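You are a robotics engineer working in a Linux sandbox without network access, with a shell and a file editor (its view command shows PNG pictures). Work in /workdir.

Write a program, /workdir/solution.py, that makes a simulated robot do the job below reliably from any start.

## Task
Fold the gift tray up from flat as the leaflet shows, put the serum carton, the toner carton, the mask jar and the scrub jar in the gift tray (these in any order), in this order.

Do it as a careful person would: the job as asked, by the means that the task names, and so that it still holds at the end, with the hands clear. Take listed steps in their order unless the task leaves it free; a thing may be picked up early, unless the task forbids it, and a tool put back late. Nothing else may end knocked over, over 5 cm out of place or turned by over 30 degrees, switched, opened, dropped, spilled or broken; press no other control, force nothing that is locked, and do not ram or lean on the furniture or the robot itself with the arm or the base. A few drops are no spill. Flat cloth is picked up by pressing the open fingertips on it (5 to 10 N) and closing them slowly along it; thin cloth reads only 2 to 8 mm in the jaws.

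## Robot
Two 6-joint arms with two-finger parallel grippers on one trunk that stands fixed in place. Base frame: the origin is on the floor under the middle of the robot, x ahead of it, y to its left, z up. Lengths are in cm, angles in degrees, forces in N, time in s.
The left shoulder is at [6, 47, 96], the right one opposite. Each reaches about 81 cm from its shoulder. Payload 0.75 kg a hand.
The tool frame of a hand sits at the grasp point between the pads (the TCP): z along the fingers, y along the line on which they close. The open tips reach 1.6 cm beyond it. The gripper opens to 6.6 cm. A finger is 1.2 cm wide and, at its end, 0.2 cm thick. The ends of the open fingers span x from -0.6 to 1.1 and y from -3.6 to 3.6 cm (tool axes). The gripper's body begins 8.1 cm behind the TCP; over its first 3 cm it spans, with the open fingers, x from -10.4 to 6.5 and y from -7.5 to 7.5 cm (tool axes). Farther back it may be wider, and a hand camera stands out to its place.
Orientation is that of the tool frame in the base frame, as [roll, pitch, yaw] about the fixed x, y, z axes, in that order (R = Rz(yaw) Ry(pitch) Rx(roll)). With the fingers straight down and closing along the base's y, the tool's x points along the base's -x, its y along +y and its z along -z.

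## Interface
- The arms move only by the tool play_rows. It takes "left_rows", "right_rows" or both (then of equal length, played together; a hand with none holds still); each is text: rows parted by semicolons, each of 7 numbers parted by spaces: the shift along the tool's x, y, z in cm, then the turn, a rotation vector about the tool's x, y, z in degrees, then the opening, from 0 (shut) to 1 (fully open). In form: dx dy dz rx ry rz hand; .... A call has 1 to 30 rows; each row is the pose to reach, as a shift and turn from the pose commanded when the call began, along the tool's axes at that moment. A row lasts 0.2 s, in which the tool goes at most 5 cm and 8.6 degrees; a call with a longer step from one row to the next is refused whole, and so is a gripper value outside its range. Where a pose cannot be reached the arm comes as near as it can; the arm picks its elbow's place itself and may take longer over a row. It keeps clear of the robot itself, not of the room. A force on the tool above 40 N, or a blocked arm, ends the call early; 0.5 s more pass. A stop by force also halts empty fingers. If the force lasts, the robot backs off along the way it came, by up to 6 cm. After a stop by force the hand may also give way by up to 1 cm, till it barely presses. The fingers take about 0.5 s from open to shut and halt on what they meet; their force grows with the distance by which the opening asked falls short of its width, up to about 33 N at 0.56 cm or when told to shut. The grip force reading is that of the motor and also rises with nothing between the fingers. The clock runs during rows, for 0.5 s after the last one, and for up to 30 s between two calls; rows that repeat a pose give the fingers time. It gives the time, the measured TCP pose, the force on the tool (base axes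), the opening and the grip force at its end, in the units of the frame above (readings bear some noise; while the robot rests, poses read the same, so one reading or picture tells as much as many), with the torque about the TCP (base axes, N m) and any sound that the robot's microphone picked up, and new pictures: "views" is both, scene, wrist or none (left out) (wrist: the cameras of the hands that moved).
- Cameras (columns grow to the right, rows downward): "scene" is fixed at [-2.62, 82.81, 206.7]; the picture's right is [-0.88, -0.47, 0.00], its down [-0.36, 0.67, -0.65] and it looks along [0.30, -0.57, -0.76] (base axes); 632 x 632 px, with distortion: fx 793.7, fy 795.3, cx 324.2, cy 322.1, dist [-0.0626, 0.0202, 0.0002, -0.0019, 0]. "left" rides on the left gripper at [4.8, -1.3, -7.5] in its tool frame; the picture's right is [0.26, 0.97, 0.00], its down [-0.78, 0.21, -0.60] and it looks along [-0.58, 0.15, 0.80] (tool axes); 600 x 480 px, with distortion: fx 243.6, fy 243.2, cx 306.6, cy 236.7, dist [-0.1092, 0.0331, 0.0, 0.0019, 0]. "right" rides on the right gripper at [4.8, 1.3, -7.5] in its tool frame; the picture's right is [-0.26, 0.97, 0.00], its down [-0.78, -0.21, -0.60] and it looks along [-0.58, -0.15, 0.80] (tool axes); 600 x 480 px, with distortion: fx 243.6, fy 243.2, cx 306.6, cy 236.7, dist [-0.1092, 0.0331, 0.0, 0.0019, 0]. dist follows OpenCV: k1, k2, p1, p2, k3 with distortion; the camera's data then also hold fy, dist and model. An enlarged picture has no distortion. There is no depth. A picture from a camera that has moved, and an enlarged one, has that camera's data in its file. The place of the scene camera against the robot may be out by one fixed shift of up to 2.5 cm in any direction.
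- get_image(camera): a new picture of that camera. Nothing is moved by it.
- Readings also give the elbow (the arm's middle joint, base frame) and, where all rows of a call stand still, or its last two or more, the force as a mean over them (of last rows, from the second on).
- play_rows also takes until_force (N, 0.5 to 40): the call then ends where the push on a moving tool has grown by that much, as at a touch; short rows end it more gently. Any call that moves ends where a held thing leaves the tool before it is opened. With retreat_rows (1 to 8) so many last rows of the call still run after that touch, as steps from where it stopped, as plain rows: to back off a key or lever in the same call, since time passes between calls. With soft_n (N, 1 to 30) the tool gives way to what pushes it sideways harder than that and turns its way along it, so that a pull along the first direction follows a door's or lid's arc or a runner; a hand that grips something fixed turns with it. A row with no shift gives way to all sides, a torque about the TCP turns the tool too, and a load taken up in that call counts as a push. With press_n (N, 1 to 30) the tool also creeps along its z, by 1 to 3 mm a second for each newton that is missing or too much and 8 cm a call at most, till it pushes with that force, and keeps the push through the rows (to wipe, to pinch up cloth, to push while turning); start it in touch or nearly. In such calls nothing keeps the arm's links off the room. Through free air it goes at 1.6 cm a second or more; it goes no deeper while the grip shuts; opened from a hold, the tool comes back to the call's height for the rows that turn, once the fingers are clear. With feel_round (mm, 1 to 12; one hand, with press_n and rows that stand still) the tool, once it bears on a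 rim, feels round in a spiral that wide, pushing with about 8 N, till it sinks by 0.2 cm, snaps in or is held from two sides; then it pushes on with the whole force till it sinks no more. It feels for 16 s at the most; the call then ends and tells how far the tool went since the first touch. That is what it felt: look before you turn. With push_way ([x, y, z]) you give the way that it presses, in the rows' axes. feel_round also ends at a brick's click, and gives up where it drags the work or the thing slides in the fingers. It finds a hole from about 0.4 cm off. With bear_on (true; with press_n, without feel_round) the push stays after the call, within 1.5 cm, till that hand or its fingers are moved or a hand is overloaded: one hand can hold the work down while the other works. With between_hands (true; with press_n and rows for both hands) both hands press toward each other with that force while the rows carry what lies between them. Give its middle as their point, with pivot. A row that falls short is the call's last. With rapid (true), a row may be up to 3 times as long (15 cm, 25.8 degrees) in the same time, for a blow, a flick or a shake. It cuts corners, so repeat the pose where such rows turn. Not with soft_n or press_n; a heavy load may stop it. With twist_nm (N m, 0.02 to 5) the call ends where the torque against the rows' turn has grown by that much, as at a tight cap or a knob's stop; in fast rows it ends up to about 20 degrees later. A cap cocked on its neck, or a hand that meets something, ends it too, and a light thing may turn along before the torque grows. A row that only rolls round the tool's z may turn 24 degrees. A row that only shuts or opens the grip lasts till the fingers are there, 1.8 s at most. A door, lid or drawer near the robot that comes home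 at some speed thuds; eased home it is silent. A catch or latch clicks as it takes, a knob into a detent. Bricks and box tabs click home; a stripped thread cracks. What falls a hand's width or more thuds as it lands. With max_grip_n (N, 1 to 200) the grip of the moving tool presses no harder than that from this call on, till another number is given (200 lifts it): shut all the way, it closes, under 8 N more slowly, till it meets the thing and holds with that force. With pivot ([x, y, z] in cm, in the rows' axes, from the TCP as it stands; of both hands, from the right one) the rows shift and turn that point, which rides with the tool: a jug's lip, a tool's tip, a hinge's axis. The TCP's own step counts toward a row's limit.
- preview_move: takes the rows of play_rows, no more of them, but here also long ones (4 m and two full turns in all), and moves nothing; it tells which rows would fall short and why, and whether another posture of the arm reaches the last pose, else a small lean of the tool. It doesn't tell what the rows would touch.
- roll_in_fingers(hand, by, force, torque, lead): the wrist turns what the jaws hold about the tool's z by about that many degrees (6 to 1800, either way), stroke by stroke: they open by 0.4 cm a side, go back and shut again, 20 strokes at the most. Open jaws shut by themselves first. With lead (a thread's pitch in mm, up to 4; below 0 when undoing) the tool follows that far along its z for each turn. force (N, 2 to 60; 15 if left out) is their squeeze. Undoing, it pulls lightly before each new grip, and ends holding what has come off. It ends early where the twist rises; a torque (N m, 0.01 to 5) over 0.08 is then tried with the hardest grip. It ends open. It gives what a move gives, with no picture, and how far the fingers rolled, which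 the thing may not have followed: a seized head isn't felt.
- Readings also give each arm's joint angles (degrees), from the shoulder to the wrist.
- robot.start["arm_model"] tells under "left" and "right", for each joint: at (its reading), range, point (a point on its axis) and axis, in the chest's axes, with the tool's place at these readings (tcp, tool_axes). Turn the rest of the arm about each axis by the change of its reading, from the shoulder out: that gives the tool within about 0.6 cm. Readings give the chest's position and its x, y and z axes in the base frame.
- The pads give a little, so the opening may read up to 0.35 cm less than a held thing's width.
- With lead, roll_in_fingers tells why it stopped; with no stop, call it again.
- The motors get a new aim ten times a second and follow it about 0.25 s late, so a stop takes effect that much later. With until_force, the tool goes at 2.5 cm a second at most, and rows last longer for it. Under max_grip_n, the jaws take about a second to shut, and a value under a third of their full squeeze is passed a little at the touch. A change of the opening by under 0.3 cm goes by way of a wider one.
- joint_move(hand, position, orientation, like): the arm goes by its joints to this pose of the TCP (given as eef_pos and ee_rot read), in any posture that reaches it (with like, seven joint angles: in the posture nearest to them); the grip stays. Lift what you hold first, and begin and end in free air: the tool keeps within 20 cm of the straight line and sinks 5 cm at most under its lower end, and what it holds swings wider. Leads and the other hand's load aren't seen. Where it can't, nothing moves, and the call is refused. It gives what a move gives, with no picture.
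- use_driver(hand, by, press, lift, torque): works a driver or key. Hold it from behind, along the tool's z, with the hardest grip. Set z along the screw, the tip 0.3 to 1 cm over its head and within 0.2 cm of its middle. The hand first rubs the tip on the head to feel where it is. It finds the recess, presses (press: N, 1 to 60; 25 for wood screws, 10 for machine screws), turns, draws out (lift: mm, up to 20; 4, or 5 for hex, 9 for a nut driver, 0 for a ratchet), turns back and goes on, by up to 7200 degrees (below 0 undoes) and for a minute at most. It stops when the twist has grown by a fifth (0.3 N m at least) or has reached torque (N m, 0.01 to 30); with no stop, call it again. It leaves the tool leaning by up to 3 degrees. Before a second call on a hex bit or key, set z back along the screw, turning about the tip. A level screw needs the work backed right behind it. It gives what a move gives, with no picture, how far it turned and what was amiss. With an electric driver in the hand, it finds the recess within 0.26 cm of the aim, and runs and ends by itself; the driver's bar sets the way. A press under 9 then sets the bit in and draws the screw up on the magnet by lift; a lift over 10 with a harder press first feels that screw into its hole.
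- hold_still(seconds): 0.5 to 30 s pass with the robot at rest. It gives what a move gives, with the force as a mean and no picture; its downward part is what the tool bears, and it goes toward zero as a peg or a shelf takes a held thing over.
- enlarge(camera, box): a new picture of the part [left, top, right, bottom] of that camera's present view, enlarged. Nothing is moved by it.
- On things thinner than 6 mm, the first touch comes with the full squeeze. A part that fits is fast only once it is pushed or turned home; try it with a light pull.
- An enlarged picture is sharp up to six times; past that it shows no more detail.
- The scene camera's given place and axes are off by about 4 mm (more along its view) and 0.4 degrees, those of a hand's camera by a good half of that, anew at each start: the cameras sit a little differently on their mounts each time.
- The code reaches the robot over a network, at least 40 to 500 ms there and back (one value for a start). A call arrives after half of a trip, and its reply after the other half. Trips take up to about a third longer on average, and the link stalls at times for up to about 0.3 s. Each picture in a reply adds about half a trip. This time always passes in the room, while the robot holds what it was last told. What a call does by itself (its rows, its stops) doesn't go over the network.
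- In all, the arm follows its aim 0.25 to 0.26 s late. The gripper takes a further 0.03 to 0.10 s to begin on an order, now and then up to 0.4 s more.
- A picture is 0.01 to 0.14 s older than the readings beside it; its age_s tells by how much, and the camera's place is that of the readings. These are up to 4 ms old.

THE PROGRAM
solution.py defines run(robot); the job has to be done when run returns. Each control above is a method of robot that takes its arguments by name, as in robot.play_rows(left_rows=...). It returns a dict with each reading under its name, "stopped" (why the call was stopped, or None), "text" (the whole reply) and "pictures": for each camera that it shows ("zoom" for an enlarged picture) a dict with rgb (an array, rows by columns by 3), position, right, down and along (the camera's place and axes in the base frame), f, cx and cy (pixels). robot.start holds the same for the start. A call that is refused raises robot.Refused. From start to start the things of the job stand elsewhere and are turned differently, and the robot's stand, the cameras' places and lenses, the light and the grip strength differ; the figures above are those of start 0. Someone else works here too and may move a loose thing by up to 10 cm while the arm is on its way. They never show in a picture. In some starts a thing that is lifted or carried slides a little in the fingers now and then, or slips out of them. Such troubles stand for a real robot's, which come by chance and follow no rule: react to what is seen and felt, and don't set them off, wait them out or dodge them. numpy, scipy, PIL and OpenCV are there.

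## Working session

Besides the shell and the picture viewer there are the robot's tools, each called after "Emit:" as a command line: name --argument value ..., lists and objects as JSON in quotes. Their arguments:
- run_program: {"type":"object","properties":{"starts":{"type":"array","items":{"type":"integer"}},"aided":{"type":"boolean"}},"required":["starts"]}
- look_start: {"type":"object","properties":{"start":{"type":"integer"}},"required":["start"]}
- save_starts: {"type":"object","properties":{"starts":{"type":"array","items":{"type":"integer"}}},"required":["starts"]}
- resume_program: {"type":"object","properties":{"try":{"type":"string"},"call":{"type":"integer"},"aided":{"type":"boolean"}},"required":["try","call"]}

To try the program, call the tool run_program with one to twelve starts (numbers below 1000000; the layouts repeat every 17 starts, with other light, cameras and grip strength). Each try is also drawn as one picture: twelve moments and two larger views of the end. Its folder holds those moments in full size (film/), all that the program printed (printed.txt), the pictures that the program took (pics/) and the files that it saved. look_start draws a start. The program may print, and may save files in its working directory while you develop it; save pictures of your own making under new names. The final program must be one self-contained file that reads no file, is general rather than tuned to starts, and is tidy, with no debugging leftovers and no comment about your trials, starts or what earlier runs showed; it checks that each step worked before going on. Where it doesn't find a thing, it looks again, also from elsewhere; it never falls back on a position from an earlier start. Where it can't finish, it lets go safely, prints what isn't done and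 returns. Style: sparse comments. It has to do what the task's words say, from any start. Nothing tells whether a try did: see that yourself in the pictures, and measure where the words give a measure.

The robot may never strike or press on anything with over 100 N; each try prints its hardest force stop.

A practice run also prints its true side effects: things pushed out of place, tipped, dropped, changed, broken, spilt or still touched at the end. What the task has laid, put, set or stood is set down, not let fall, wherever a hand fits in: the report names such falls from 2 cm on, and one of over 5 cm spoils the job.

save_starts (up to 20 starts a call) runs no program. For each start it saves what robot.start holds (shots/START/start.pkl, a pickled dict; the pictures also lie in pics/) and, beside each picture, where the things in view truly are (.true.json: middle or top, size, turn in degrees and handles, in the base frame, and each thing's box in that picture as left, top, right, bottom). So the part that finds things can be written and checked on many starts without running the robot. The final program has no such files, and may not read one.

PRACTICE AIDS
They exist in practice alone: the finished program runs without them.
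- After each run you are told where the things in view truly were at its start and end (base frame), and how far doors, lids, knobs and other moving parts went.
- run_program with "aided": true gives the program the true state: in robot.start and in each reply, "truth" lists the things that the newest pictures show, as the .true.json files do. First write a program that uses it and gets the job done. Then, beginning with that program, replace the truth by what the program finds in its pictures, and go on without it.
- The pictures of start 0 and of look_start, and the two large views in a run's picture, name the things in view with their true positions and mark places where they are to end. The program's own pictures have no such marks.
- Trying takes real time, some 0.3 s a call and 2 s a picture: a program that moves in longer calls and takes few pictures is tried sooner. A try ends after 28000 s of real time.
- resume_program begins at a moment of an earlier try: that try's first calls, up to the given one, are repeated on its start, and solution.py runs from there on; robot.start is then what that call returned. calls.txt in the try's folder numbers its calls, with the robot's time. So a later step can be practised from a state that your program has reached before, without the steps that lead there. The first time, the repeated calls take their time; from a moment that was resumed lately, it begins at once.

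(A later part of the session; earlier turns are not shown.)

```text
truly, at the start (base frame, cm): gift tray middle [39.4, 7.7, 74.9], turned -89.0 degrees; serum carton middle [57.1, 38.0, 76.5], turned -114.0 degrees; gift tray inside top [39.8, 7.7, 75.1], turned -89.0 degrees; toner carton middle [53.9, -24.5, 76.5], turned -171.0 degrees; mask jar middle [54.9, 24.8, 76.8], turned -25.0 degrees; scrub jar middle [31.9, -29.3, 76.6], turned 155.0 degrees; gift tray right front ear middle [30.1, -7.9, 74.9], turned to 0.0 degrees (shut 90.0, open 0.0); gift tray left outer wall middle [39.0, 22.9, 74.9], turned to 0.0 degrees (shut 90.0, open 0.0); gift tray left wall top middle [39.0, 25.8, 74.9], turned to -0.0 degrees (shut 90.0, open 0.0); gift tray left front ear middle [29.5, 22.9, 74.9], turned to 0.0 degrees (shut 90.0, open 0.0); gift tray left inner wall middle [38.9, 28.6, 74.9], turned to -0.0 degrees (shut 90.0, open 0.0); gift tray right outer wall middle [39.7, -7.4, 74.9], turned to 0.0 degrees (shut 90.0, open 0.0); gift tray right wall top middle [39.8, -10.3, 74.9], turned to -0.0 degrees (shut 90.0, open 0.0); gift tray right inner wall middle [39.8, -13.1, 74.9], turned to -0.0 degrees (shut 90.0, open 0.0); gift tray left back ear middle [48.6, 23.4, 74.9], turned to 0.0 degrees (shut 90.0, open 0.0); gift tray front wall middle [29.7, 7.5, 74.9], turned to -0.0 degrees (shut 90.0, open 0.0)
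truly, at the end (base frame, cm): gift tray middle [41.6, 9.7, 74.9], turned -81.0 degrees; serum carton middle [40.2, 17.0, 76.8], turned -171.0 degrees; gift tray inside top [42.0, 9.8, 75.1], turned -81.0 degrees; toner carton middle [43.5, 2.8, 76.8], turned -173.0 degrees; mask jar middle [44.7, 10.0, 77.1], turned -19.0 degrees; scrub jar middle [39.8, 10.0, 77.1], turned 163.0 degrees; gift tray left wall top middle [39.8, 21.9, 80.0], turned to 93.7 degrees (shut 90.0, open 0.0); gift tray right wall top middle [43.4, -2.4, 80.0], turned to 93.9 degrees (shut 90.0, open 0.0); gift tray left outer wall middle [39.7, 22.2, 77.5], turned to 89.5 degrees (shut 90.0, open 0.0); gift tray left inner wall middle [39.8, 21.5, 77.5], turned to 85.4 degrees (shut 90.0, open 0.0); gift tray right outer wall middle [43.5, -2.7, 77.5], turned to 89.5 degrees (shut 90.0, open 0.0); gift tray right inner wall middle [43.4, -2.0, 77.5], turned to 85.3 degrees (shut 90.0, open 0.0); gift tray right back ear middle [47.3, -1.8, 77.3], turned to 89.6 degrees (shut 90.0, open 0.0); gift tray front wall middle [34.6, 8.7, 77.5], turned to 91.4 degrees (shut 90.0, open 0.0); gift tray back wall middle [48.6, 10.8, 77.5], turned to 90.7 degrees (shut 90.0, open 0.0); blue work board middle [41.5, 7.8, 74.4], turned -89.0 degrees
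truly, parts that move: gift tray right front ear turns from 90 (shut) to 0 (open) degrees: 0 at the start, -68.8 to 166.9 on the way, 89.6 at the end; gift tray left outer wall turns from 90 (shut) to 0 (open) degrees: 0 at the start, 0 to 90.6 on the way, 89.5 at the end; gift tray left wall top turns from 90 (shut) to 0 (open) degrees: -0 at the start, -0 to 99.3 on the way, 93.7 at the end; gift tray left front ear turns from 90 (shut) to 0 (open) degrees: 0 at the start, -71.9 to 163.9 on the way, 89.6 at the end; gift tray left inner wall turns from 90 (shut) to 0 (open) degrees: -0 at the start, -0 to 99.8 on the way, 85.4 at the end; gift tray right outer wall turns from 90 (shut) to 0 (open) degrees: 0 at the start, 0 to 90.5 on the way, 89.5 at the end; gift tray right wall top turns from 90 (shut) to 0 (open) degrees: -0 at the start, -0 to 100.4 on the way, 93.9 at the end; gift tray right inner wall turns from 90 (shut) to 0 (open) degrees: -0 at the start, -0 to 109.5 on the way, 85.3 at the end
The tray is folded and packed.

start 1016: the program ran to its end; ended at 858 s after 409 calls; force stops 0; side effects: none; picture: runs/099_start1016/film.png
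truly, at the start (base frame, cm): gift tray middle [39.0, -5.0, 74.9], turned -89.0 degrees; serum carton middle [43.3, 32.0, 76.4], turned -35.0 degrees; gift tray inside top [39.4, -5.0, 75.1], turned -89.0 degrees; toner carton middle [57.4, -1.2, 76.5], turned 132.0 degrees; mask jar middle [30.1, 36.4, 76.0], turned -174.0 degrees; scrub jar middle [31.5, -32.0, 76.8], turned -93.0 degrees; gift tray left front ear middle [29.2, 10.3, 74.9], turned to 0.0 degrees (shut 90.0, open 0.0); gift tray front wall middle [29.3, -5.1, 74.9], turned to 0.0 degrees (shut 90.0, open 0.0); gift tray left wall top middle [38.8, 13.0, 74.9], turned to 0.0 degrees (shut 90.0, open 0.0); gift tray left inner wall middle [38.8, 15.9, 74.9], turned to 0.0 degrees (shut 90.0, open 0.0); gift tray left outer wall middle [38.8, 10.1, 74.9], turned to 0.0 degrees (shut 90.0, open 0.0); gift tray right front ear middle [29.7, -20.6, 74.9], turned to 0.0 degrees (shut 90.0, open 0.0); blue work board middle [41.0, -5.0, 74.4], turned -89.0 degrees; gift tray left back ear middle [48.4, 10.5, 74.9], turned to 0.0 degrees (shut 90.0, open 0.0); gift tray right outer wall middle [39.2, -20.2, 74.9], turned to 0.0 degrees (shut 90.0, open 0.0); gift tray right wall top middle [39.3, -23.1, 74.9], turned to 0.0 degrees (shut 90.0, open 0.0)
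truly, at the end (base frame, cm): gift tray middle [42.3, -8.2, 74.9], turned -86.0 degrees; serum carton middle [41.7, -1.1, 76.8], turned 4.0 degrees; gift tray inside top [42.7, -8.2, 75.1], turned -86.0 degrees; toner carton middle [43.6, -15.4, 76.8], turned -176.0 degrees; mask jar middle [39.4, -8.8, 77.1], turned 170.0 degrees; scrub jar middle [45.6, -7.5, 77.1], turned -85.0 degrees; gift tray left wall top middle [41.4, 4.0, 80.0], turned to 93.9 degrees (shut 90.0, open 0.0); gift tray right wall top middle [43.2, -20.4, 80.0], turned to 93.8 degrees (shut 90.0, open 0.0); gift tray left outer wall middle [41.3, 4.4, 77.5], turned to 89.5 degrees (shut 90.0, open 0.0); gift tray right outer wall middle [43.2, -20.8, 77.5], turned to 89.5 degrees (shut 90.0, open 0.0); gift tray left inner wall middle [41.4, 3.7, 77.5], turned to 85.2 degrees (shut 90.0, open 0.0); gift tray right inner wall middle [43.1, -20.1, 77.5], turned to 85.3 degrees (shut 90.0, open 0.0); blue work board middle [41.1, -5.0, 74.4], turned -89.0 degrees; gift tray front wall middle [35.2, -8.7, 77.5], turned to 91.3 degrees (shut 90.0, open 0.0); gift tray back wall middle [49.3, -7.7, 77.5], turned to 91.4 degrees (shut 90.0, open 0.0); leaflet middle [74.7, -23.8, 87.3], turned -91.0 degrees
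truly, parts that move: gift tray left front ear turns from 90 (shut) to 0 (open) degrees: 0 at the start, -69.3 to 166.9 on the way, 89.6 at the end; gift tray front wall turns from 90 (shut) to 0 (open) degrees: 0 at the start, 0 to 158.1 on the way, 91.3 at the end; gift tray left wall top turns from 90 (shut) to 0 (open) degrees: 0 at the start, 0 to 99.6 on the way, 93.9 at the end; gift tray left inner wall turns from 90 (shut) to 0 (open) degrees: 0 at the start, 0 to 109.3 on the way, 85.2 at the end; gift tray left outer wall turns from 90 (shut) to 0 (open) degrees: 0 at the start, 0 to 90.5 on the way, 89.5 at the end; gift tray right front ear turns from 90 (shut) to 0 (open) degrees: 0 at the start, -69.3 to 163.5 on the way, 89.6 at the end; gift tray left back ear turns from 90 (shut) to 0 (open) degrees: 0 at the start, -78.8 to 168.2 on the way, 89.6 at the end; gift tray right outer wall turns from 90 (shut) to 0 (open) degrees: 0 at the start, 0 to 90.5 on the way, 89.5 at the end
The tray is folded and packed.

start 1017: the program ran to its end; ended at 704 s after 370 calls; force stops 0; side effects: none; picture: runs/099_start1017/film.png
truly, at the start (base frame, cm): gift tray middle [45.8, -4.2, 74.9], turned -88.0 degrees; serum carton middle [60.1, 27.7, 76.5], turned 41.0 degrees; gift tray inside top [46.2, -4.2, 75.1], turned -88.0 degrees; toner carton middle [61.4, -34.0, 76.5], turned 122.0 degrees; mask jar middle [48.1, 26.3, 76.8], turned 167.0 degrees; scrub jar middle [35.3, -34.9, 76.8], turned -84.0 degrees; gift tray right front ear middle [36.8, -20.0, 74.9], turned to 0.0 degrees (shut 90.0, open 0.0); gift tray front wall middle [36.0, -4.6, 74.9], turned to 0.0 degrees (shut 90.0, open 0.0); gift tray left front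 ear middle [35.6, 10.9, 74.9], turned to 0.0 degrees (shut 90.0, open 0.0); gift tray right outer wall middle [46.4, -19.3, 74.9], turned to 0.0 degrees (shut 90.0, open 0.0); gift tray left outer wall middle [45.1, 11.0, 74.9], turned to 0.0 degrees (shut 90.0, open 0.0); gift tray right wall top middle [46.5, -22.2, 74.9], turned to 0.0 degrees (shut 90.0, open 0.0); gift tray left wall top middle [45.0, 13.9, 74.9], turned to 0.0 degrees (shut 90.0, open 0.0); gift tray left inner wall middle [44.9, 16.7, 74.9], turned to 0.0 degrees (shut 90.0, open 0.0); gift tray right inner wall middle [46.6, -25.0, 74.9], turned to 0.0 degrees (shut 90.0, open 0.0); blue work board middle [47.8, -4.1, 74.4], turned -88.0 degrees
truly, at the end (base frame, cm): gift tray middle [39.4, -2.6, 74.9], turned -92.0 degrees; serum carton middle [40.0, 5.0, 76.8], turned -3.0 degrees; gift tray inside top [39.7, -2.6, 75.1], turned -92.0 degrees; toner carton middle [39.3, -10.0, 76.8], turned 175.0 degrees; mask jar middle [37.0, -1.8, 77.1], turned 163.0 degrees; scrub jar middle [41.9, -3.0, 77.1], turned -83.0 degrees; gift tray right wall top middle [38.8, -14.8, 80.0], turned to 92.9 degrees (shut 90.0, open 0.0); gift tray left wall top middle [39.9, 9.7, 80.0], turned to 91.7 degrees (shut 90.0, open 0.0); gift tray right outer wall middle [38.8, -15.2, 77.5], turned to 89.5 degrees (shut 90.0, open 0.0); gift tray left outer wall middle [39.9, 10.0, 77.5], turned to 89.5 degrees (shut 90.0, open 0.0); gift tray right inner wall middle [38.9, -14.5, 77.5], turned to 86.3 degrees (shut 90.0, open 0.0); gift tray left inner wall middle [39.8, 9.3, 77.5], turned to 87.5 degrees (shut 90.0, open 0.0); gift tray left back ear middle [43.8, 9.5, 77.4], turned to 89.6 degrees (shut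 90.0, open 0.0); gift tray front wall middle [32.3, -2.3, 77.5], turned to 91.4 degrees (shut 90.0, open 0.0); gift tray back wall middle [46.5, -2.9, 77.5], turned to 89.2 degrees (shut 90.0, open 0.0); blue work board middle [47.8, -4.1, 74.4], turned -88.0 degrees
truly, parts that move: gift tray right front ear turns from 90 (shut) to 0 (open) degrees: 0 at the start, -77.3 to 164 on the way, 89.6 at the end; gift tray front wall turns from 90 (shut) to 0 (open) degrees: 0 at the start, -2 to 160.4 on the way, 91.4 at the end; gift tray left front ear turns from 90 (shut) to 0 (open) degrees: 0 at the start, -77.3 to 162 on the way, 89.6 at the end; gift tray right outer wall turns from 90 (shut) to 0 (open) degrees: 0 at the start, 0 to 90.5 on the way, 89.5 at the end; gift tray left outer wall turns from 90 (shut) to 0 (open) degrees: 0 at the start, 0 to 90.5 on the way, 89.5 at the end; gift tray right wall top turns from 90 (shut) to 0 (open) degrees: 0 at the start, 0 to 100.1 on the way, 92.9 at the end; gift tray left wall top turns from 90 (shut) to 0 (open) degrees: 0 at the start, 0 to 99.5 on the way, 91.7 at the end; gift tray left inner wall turns from 90 (shut) to 0 (open) degrees: 0 at the start, 0 to 110.6 on the way, 87.5 at the end
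The tray is folded and packed.

start 1018: the program ran to its end; ended at 703 s after 405 calls; force stops 0; side effects: none; picture: runs/099_start1018/film.png
truly, at the start (base frame, cm): gift tray middle [46.1, 6.9, 74.9], turned -91.0 degrees; serum carton middle [48.4, 44.5, 76.4], turned -94.0 degrees; gift tray inside top [46.5, 6.9, 75.1], turned -91.0 degrees; toner carton middle [49.9, -23.4, 76.5], turned 117.0 degrees; mask jar middle [63.6, 28.7, 76.8], turned -133.0 degrees; scrub jar middle [62.2, -13.6, 76.8], turned -41.0 degrees; gift tray right front ear middle [36.3, -8.4, 74.9], turned to 0.0 degrees (shut 90.0, open 0.0); gift tray right wall top middle [45.8, -11.2, 74.9], turned to 0.0 degrees (shut 90.0, open 0.0); gift tray right outer wall middle [45.9, -8.3, 74.9], turned to 0.0 degrees (shut 90.0, open 0.0); gift tray right inner wall middle [45.8, -14.0, 74.9], turned to 0.0 degrees (shut 90.0, open 0.0); gift tray front wall middle [36.4, 7.0, 74.9], turned to 0.0 degrees (shut 90.0, open 0.0); gift tray left front ear middle [36.8, 22.5, 74.9], turned to 0.0 degrees (shut 90.0, open 0.0); gift tray right back ear middle [55.4, -8.7, 74.9], turned to 0.0 degrees (shut 90.0, open 0.0); blue work board middle [48.1, 6.8, 74.4], turned -91.0 degrees; gift tray left wall top middle [46.4, 24.9, 74.9], turned to 0.0 degrees (shut 90.0, open 0.0); gift tray left inner wall middle [46.5, 27.7, 74.9], turned to 0.0 degrees (shut 90.0, open 0.0)
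truly, at the end (base frame, cm): gift tray middle [37.0, 6.6, 74.9], turned -91.0 degrees; serum carton middle [37.8, 14.1, 76.8], turned -180.0 degrees; gift tray inside top [37.4, 6.6, 75.1], turned -91.0 degrees; toner carton middle [37.0, -1.0, 76.8], turned 180.0 degrees; mask jar middle [35.2, 7.1, 77.1], turned -129.0 degrees; scrub jar middle [40.5, 6.8, 77.1], turned -42.0 degrees; gift tray left wall top middle [37.3, 18.9, 80.0], turned to 93.6 degrees (shut 90.0, open 0.0); gift tray right wall top middle [36.8, -5.6, 80.0], turned to 92.8 degrees (shut 90.0, open 0.0); gift tray right outer wall middle [36.8, -6.0, 77.5], turned to 89.5 degrees (shut 90.0, open 0.0); gift tray left outer wall middle [37.3, 19.2, 77.5], turned to 89.5 degrees (shut 90.0, open 0.0); gift tray right inner wall middle [36.8, -5.2, 77.5], turned to 86.4 degrees (shut 90.0, open 0.0); gift tray left inner wall middle [37.3, 18.5, 77.5], turned to 85.6 degrees (shut 90.0, open 0.0); gift tray left front ear middle [33.4, 19.0, 77.4], turned to 89.6 degrees (shut 90.0, open 0.0); gift tray right front ear middle [32.9, -5.5, 77.4], turned to 89.6 degrees (shut 90.0, open 0.0); gift tray left back ear middle [41.3, 18.8, 77.4], turned to 89.6 degrees (shut 90.0, open 0.0); gift tray front wall middle [29.9, 6.8, 77.5], turned to 90.5 degrees (shut 90.0, open 0.0)
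truly, parts that move: gift tray right front ear turns from 90 (shut) to 0 (open) degrees: 0 at the start, -69.6 to 170.6 on the way, 89.6 at the end; gift tray right wall top turns from 90 (shut) to 0 (open) degrees: 0 at the start, -0.1 to 99.7 on the way, 92.8 at the end; gift tray right outer wall turns from 90 (shut) to 0 (open) degrees: 0 at the start, 0 to 90.5 on the way, 89.5 at the end; gift tray right inner wall turns from 90 (shut) to 0 (open) degrees: 0 at the start, 0 to 109.4 on the way, 86.4 at the end; gift tray front wall turns from 90 (shut) to 0 (open) degrees: 0 at the start, -0.9 to 158.2 on the way, 90.5 at the end; gift tray left front ear turns from 90 (shut) to 0 (open) degrees: 0 at the start, -69.6 to 172 on the way, 89.6 at the end; gift tray right back ear turns from 90 (shut) to 0 (open) degrees: 0 at the start, -78.6 to 162 on the way, 89.6 at the end; gift tray left wall top turns from 90 (shut) to 0 (open) degrees: 0 at the start, 0 to 99.4 on the way, 93.6 at the end
the right hand cannot reach [53.2 -2.7 84.9]
the right hand cannot reach [52.6 -2.5 87.9]
The tray is folded and packed.

start 1019: the program ran to its end; ended at 805 s after 388 calls; force stops 0; side effects: none; picture: runs/099_start1019/film.png
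truly, at the start (base frame, cm): gift tray middle [43.8, -9.3, 74.9], turned -89.0 degrees; serum carton middle [41.3, 32.9, 75.7], turned -177.0 degrees; gift tray inside top [44.2, -9.3, 75.1], turned -89.0 degrees; toner carton middle [60.9, -30.5, 76.5], turned -88.0 degrees; mask jar middle [31.8, 21.2, 76.8], turned 28.0 degrees; scrub jar middle [61.0, -40.9, 76.8], turned 49.0 degrees; gift tray left front ear middle [34.1, 6.0, 74.9], turned to 0.0 degrees (shut 90.0, open 0.0); gift tray left inner wall middle [43.6, 11.6, 74.9], turned to 0.0 degrees (shut 90.0, open 0.0); gift tray left wall top middle [43.6, 8.8, 74.9], turned to 0.0 degrees (shut 90.0, open 0.0); gift tray left outer wall middle [43.7, 5.9, 74.9], turned to 0.0 degrees (shut 90.0, open 0.0); gift tray left back ear middle [53.3, 6.3, 74.9], turned to 0.0 degrees (shut 90.0, open 0.0); gift tray front wall middle [34.1, -9.4, 74.9], turned to 0.0 degrees (shut 90.0, open 0.0); gift tray right front ear middle [34.4, -24.8, 74.9], turned to 0.0 degrees (shut 90.0, open 0.0); gift tray right outer wall middle [44.0, -24.4, 74.9], turned to 0.0 degrees (shut 90.0, open 0.0); blue work board middle [45.8, -9.3, 74.4], turned -89.0 degrees; gift tray right wall top middle [44.1, -27.3, 74.9], turned to 0.0 degrees (shut 90.0, open 0.0)
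truly, at the end (base frame, cm): gift tray middle [38.5, -8.5, 74.9], turned -89.0 degrees; serum carton middle [38.2, -1.4, 76.8], turned -180.0 degrees; gift tray inside top [38.9, -8.5, 75.1], turned -89.0 degrees; toner carton middle [38.7, -15.7, 76.8], turned 1.0 degrees; mask jar middle [36.0, -9.1, 77.1], turned 28.0 degrees; scrub jar middle [41.8, -8.1, 77.1], turned 49.0 degrees; gift tray left wall top middle [38.3, 3.8, 80.0], turned to 93.0 degrees (shut 90.0, open 0.0); gift tray right wall top middle [38.7, -20.8, 80.0], turned to 91.2 degrees (shut 90.0, open 0.0); gift tray left outer wall middle [38.2, 4.1, 77.5], turned to 89.5 degrees (shut 90.0, open 0.0); gift tray right outer wall middle [38.7, -21.1, 77.5], turned to 89.4 degrees (shut 90.0, open 0.0); gift tray left inner wall middle [38.3, 3.4, 77.5], turned to 86.2 degrees (shut 90.0, open 0.0); gift tray right inner wall middle [38.7, -20.4, 77.5], turned to 88.0 degrees (shut 90.0, open 0.0); gift tray left front ear middle [34.2, 3.7, 77.5], turned to 89.6 degrees (shut 90.0, open 0.0); gift tray right front ear middle [34.7, -20.8, 77.5], turned to 89.6 degrees (shut 90.0, open 0.0); gift tray front wall middle [31.2, -8.6, 77.5], turned to 88.4 degrees (shut 90.0, open 0.0); gift tray back wall middle [45.6, -8.4, 77.5], turned to 91.0 degrees (shut 90.0, open 0.0)
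truly, parts that move: gift tray left front ear turns from 90 (shut) to 0 (open) degrees: 0 at the start, -56.3 to 168.6 on the way, 89.6 at the end; gift tray left inner wall turns from 90 (shut) to 0 (open) degrees: 0 at the start, 0 to 110.4 on the way, 86.2 at the end; gift tray left wall top turns from 90 (shut) to 0 (open) degrees: 0 at the start, 0 to 99.5 on the way, 93 at the end; gift tray left outer wall turns from 90 (shut) to 0 (open) degrees: 0 at the start, 0 to 90.7 on the way, 89.5 at the end; gift tray left back ear turns from 90 (shut) to 0 (open) degrees: 0 at the start, -78.9 to 164.3 on the way, 89.6 at the end; gift tray front wall turns from 90 (shut) to 0 (open) degrees: 0 at the start, -0.5 to 154.4 on the way, 88.4 at the end; gift tray right front ear turns from 90 (shut) to 0 (open) degrees: 0 at the start, -56.3 to 169.8 on the way, 89.6 at the end; gift tray right outer wall turns from 90 (shut) to 0 (open) degrees: 0 at the start, 0 to 90.6 on the way, 89.4 at the end
the scrub jar is not where it was
The tray is folded and packed.

start 1020: the program ran to its end; ended at 711 s after 399 calls; force stops 0; side effects: none; picture: runs/099_start1020/film.png
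truly, at the start (base frame, cm): gift tray middle [51.9, 1.5, 74.9], turned -90.0 degrees; serum carton middle [58.6, 28.6, 76.5], turned 174.0 degrees; toner carton middle [66.9, -30.9, 76.5], turned 141.0 degrees; mask jar middle [57.6, 35.8, 76.8], turned 168.0 degrees; scrub jar middle [41.6, -23.2, 76.8], turned 66.0 degrees; gift tray right front ear middle [42.4, -13.9, 74.9], turned to 0.0 degrees (shut 90.0, open 0.0); gift tray left front ear middle [42.3, 16.9, 74.9], turned to 0.0 degrees (shut 90.0, open 0.0); gift tray left wall top middle [51.8, 19.6, 74.9], turned to 0.0 degrees (shut 90.0, open 0.0); gift tray left outer wall middle [51.8, 16.7, 74.9], turned to 0.0 degrees (shut 90.0, open 0.0); gift tray left inner wall middle [51.8, 22.4, 74.9], turned to 0.0 degrees (shut 90.0, open 0.0); gift tray front wall middle [42.2, 1.5, 74.9], turned to 0.0 degrees (shut 90.0, open 0.0); gift tray right outer wall middle [52.0, -13.6, 74.9], turned to 0.0 degrees (shut 90.0, open 0.0); gift tray right wall top middle [52.0, -16.5, 74.9], turned to 0.0 degrees (shut 90.0, open 0.0); gift tray right inner wall middle [52.0, -19.4, 74.9], turned to 0.0 degrees (shut 90.0, open 0.0); gift tray left back ear middle [61.4, 17.0, 74.9], turned to 0.0 degrees (shut 90.0, open 0.0); blue work board middle [53.9, 1.5, 74.4], turned -90.0 degrees
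truly, at the end (base frame, cm): gift tray middle [43.7, 3.4, 74.9], turned -85.0 degrees; serum carton middle [43.2, 10.8, 76.8], turned -174.0 degrees; gift tray inside top [44.1, 3.4, 75.1], turned -85.0 degrees; toner carton middle [44.6, -3.5, 76.8], turned -175.0 degrees; mask jar middle [46.8, 3.7, 77.1], turned 172.0 degrees; scrub jar middle [40.8, 3.8, 77.1], turned 89.0 degrees; gift tray right wall top middle [44.8, -8.9, 80.0], turned to 94.0 degrees (shut 90.0, open 0.0); gift tray left wall top middle [42.5, 15.6, 80.0], turned to 93.4 degrees (shut 90.0, open 0.0); gift tray right outer wall middle [44.8, -9.2, 77.5], turned to 89.5 degrees (shut 90.0, open 0.0); gift tray right inner wall middle [44.8, -8.5, 77.5], turned to 85.2 degrees (shut 90.0, open 0.0); gift tray left outer wall middle [42.5, 15.9, 77.5], turned to 89.5 degrees (shut 90.0, open 0.0); gift tray left inner wall middle [42.5, 15.2, 77.5], turned to 85.8 degrees (shut 90.0, open 0.0); gift tray front wall middle [36.6, 2.7, 77.5], turned to 91.4 degrees (shut 90.0, open 0.0); gift tray back wall middle [50.8, 4.0, 77.5], turned to 90.2 degrees (shut 90.0, open 0.0); blue work board middle [54.0, 1.6, 74.4], turned -90.0 degrees; leaflet middle [83.9, -18.0, 87.3], turned -90.0 degrees
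truly, parts that move: gift tray right front ear turns from 90 (shut) to 0 (open) degrees: 0 at the start, -71.3 to 168.2 on the way, 89.6 at the end; gift tray left front ear turns from 90 (shut) to 0 (open) degrees: 0 at the start, -71.3 to 162.8 on the way, 89.6 at the end; gift tray left wall top turns from 90 (shut) to 0 (open) degrees: 0 at the start, 0 to 99.2 on the way, 93.4 at the end; gift tray left outer wall turns from 90 (shut) to 0 (open) degrees: 0 at the start, 0 to 90.5 on the way, 89.5 at the end; gift tray left inner wall turns from 90 (shut) to 0 (open) degrees: 0 at the start, 0 to 109.6 on the way, 85.8 at the end; gift tray front wall turns from 90 (shut) to 0 (open) degrees: 0 at the start, -3.6 to 158.6 on the way, 91.4 at the end; gift tray right outer wall turns from 90 (shut) to 0 (open) degrees: 0 at the start, 0 to 90.5 on the way, 89.5 at the end; gift tray right wall top turns from 90 (shut) to 0 (open) degrees: 0 at the start, 0 to 99.6 on the way, 94 at the end
The tray is folded and packed.
```

```bash
cd /workdir; cmp solution.py dev/sol_098.py && echo same; wc solution.py; ls runs | tail -15; ls runs/099_start1018*
```

```text
same
 1579 10472 81781 solution.py
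098_start176
098_start185
099_start1009
099_start1010
099_start1011
099_start1012
099_start1013
099_start1014
099_start1015
099_start1016
099_start1017
099_start1018
099_start1019
099_start1020
tmp
calls.txt
film
film.png
pics
printed.txt
solution.py
```

```bash
cd /workdir; grep -n "#" solution.py | head -80; grep -n "open(\|truth\|imwrite\|\.save(\|pickle" solution.py
```

```text
16:STIFFNESS = np.array([70, 265, 227, 10, 37, 10.0])  # N m per radian
68:# ---------------------------------------------------------------- arms
156:        self.offset, self.skew = np.zeros(3), np.eye(3)  # how the readings differ from the fingers' true pose
241:        self.adrift = True  # whether the commanded poses are only roughly known
280:                # Card that springs out of the jaws ends the call and takes the push off both hands.
289:# ---------------------------------------------------------------- the things
430:# ---------------------------------------------------------------- folding
504:            # Against the flat card the lowest corner of the fingertip leads, or it would ride over the edge.
526:                # Where the blank overhangs the board, the finger must not sink beside the table's edge.
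692:            # The fingertip draws away from the crease as it presses, or the next crease would give instead.
743:            # Squeezed too high up, the tabs dig into the base; too far past its edge, the panel buckles upward.
749:                # A roll of the shut jaws draws the panel up and frees the tabs.
755:            # The jaws draw the panel down, by sliding along the wall or by rolling back.
842:# ---------------------------------------------------------------- moving the goods
950:            # A load that has slid in the fingers comes to bear early.
1029:# ---------------------------------------------------------------- seeing
1031:# Tints are log R/G and log B/G, counted from those of the blue board; the third number is a tolerance.
1260:        # A stripe of the same colour has edges in one direction only.
1428:        # A white jar and a bit of white paper look alike, unless the jar was plain to see there before.
1438:# ---------------------------------------------------------------- the job
1461:            # Ears that hang over the board's edge catch on it.
```

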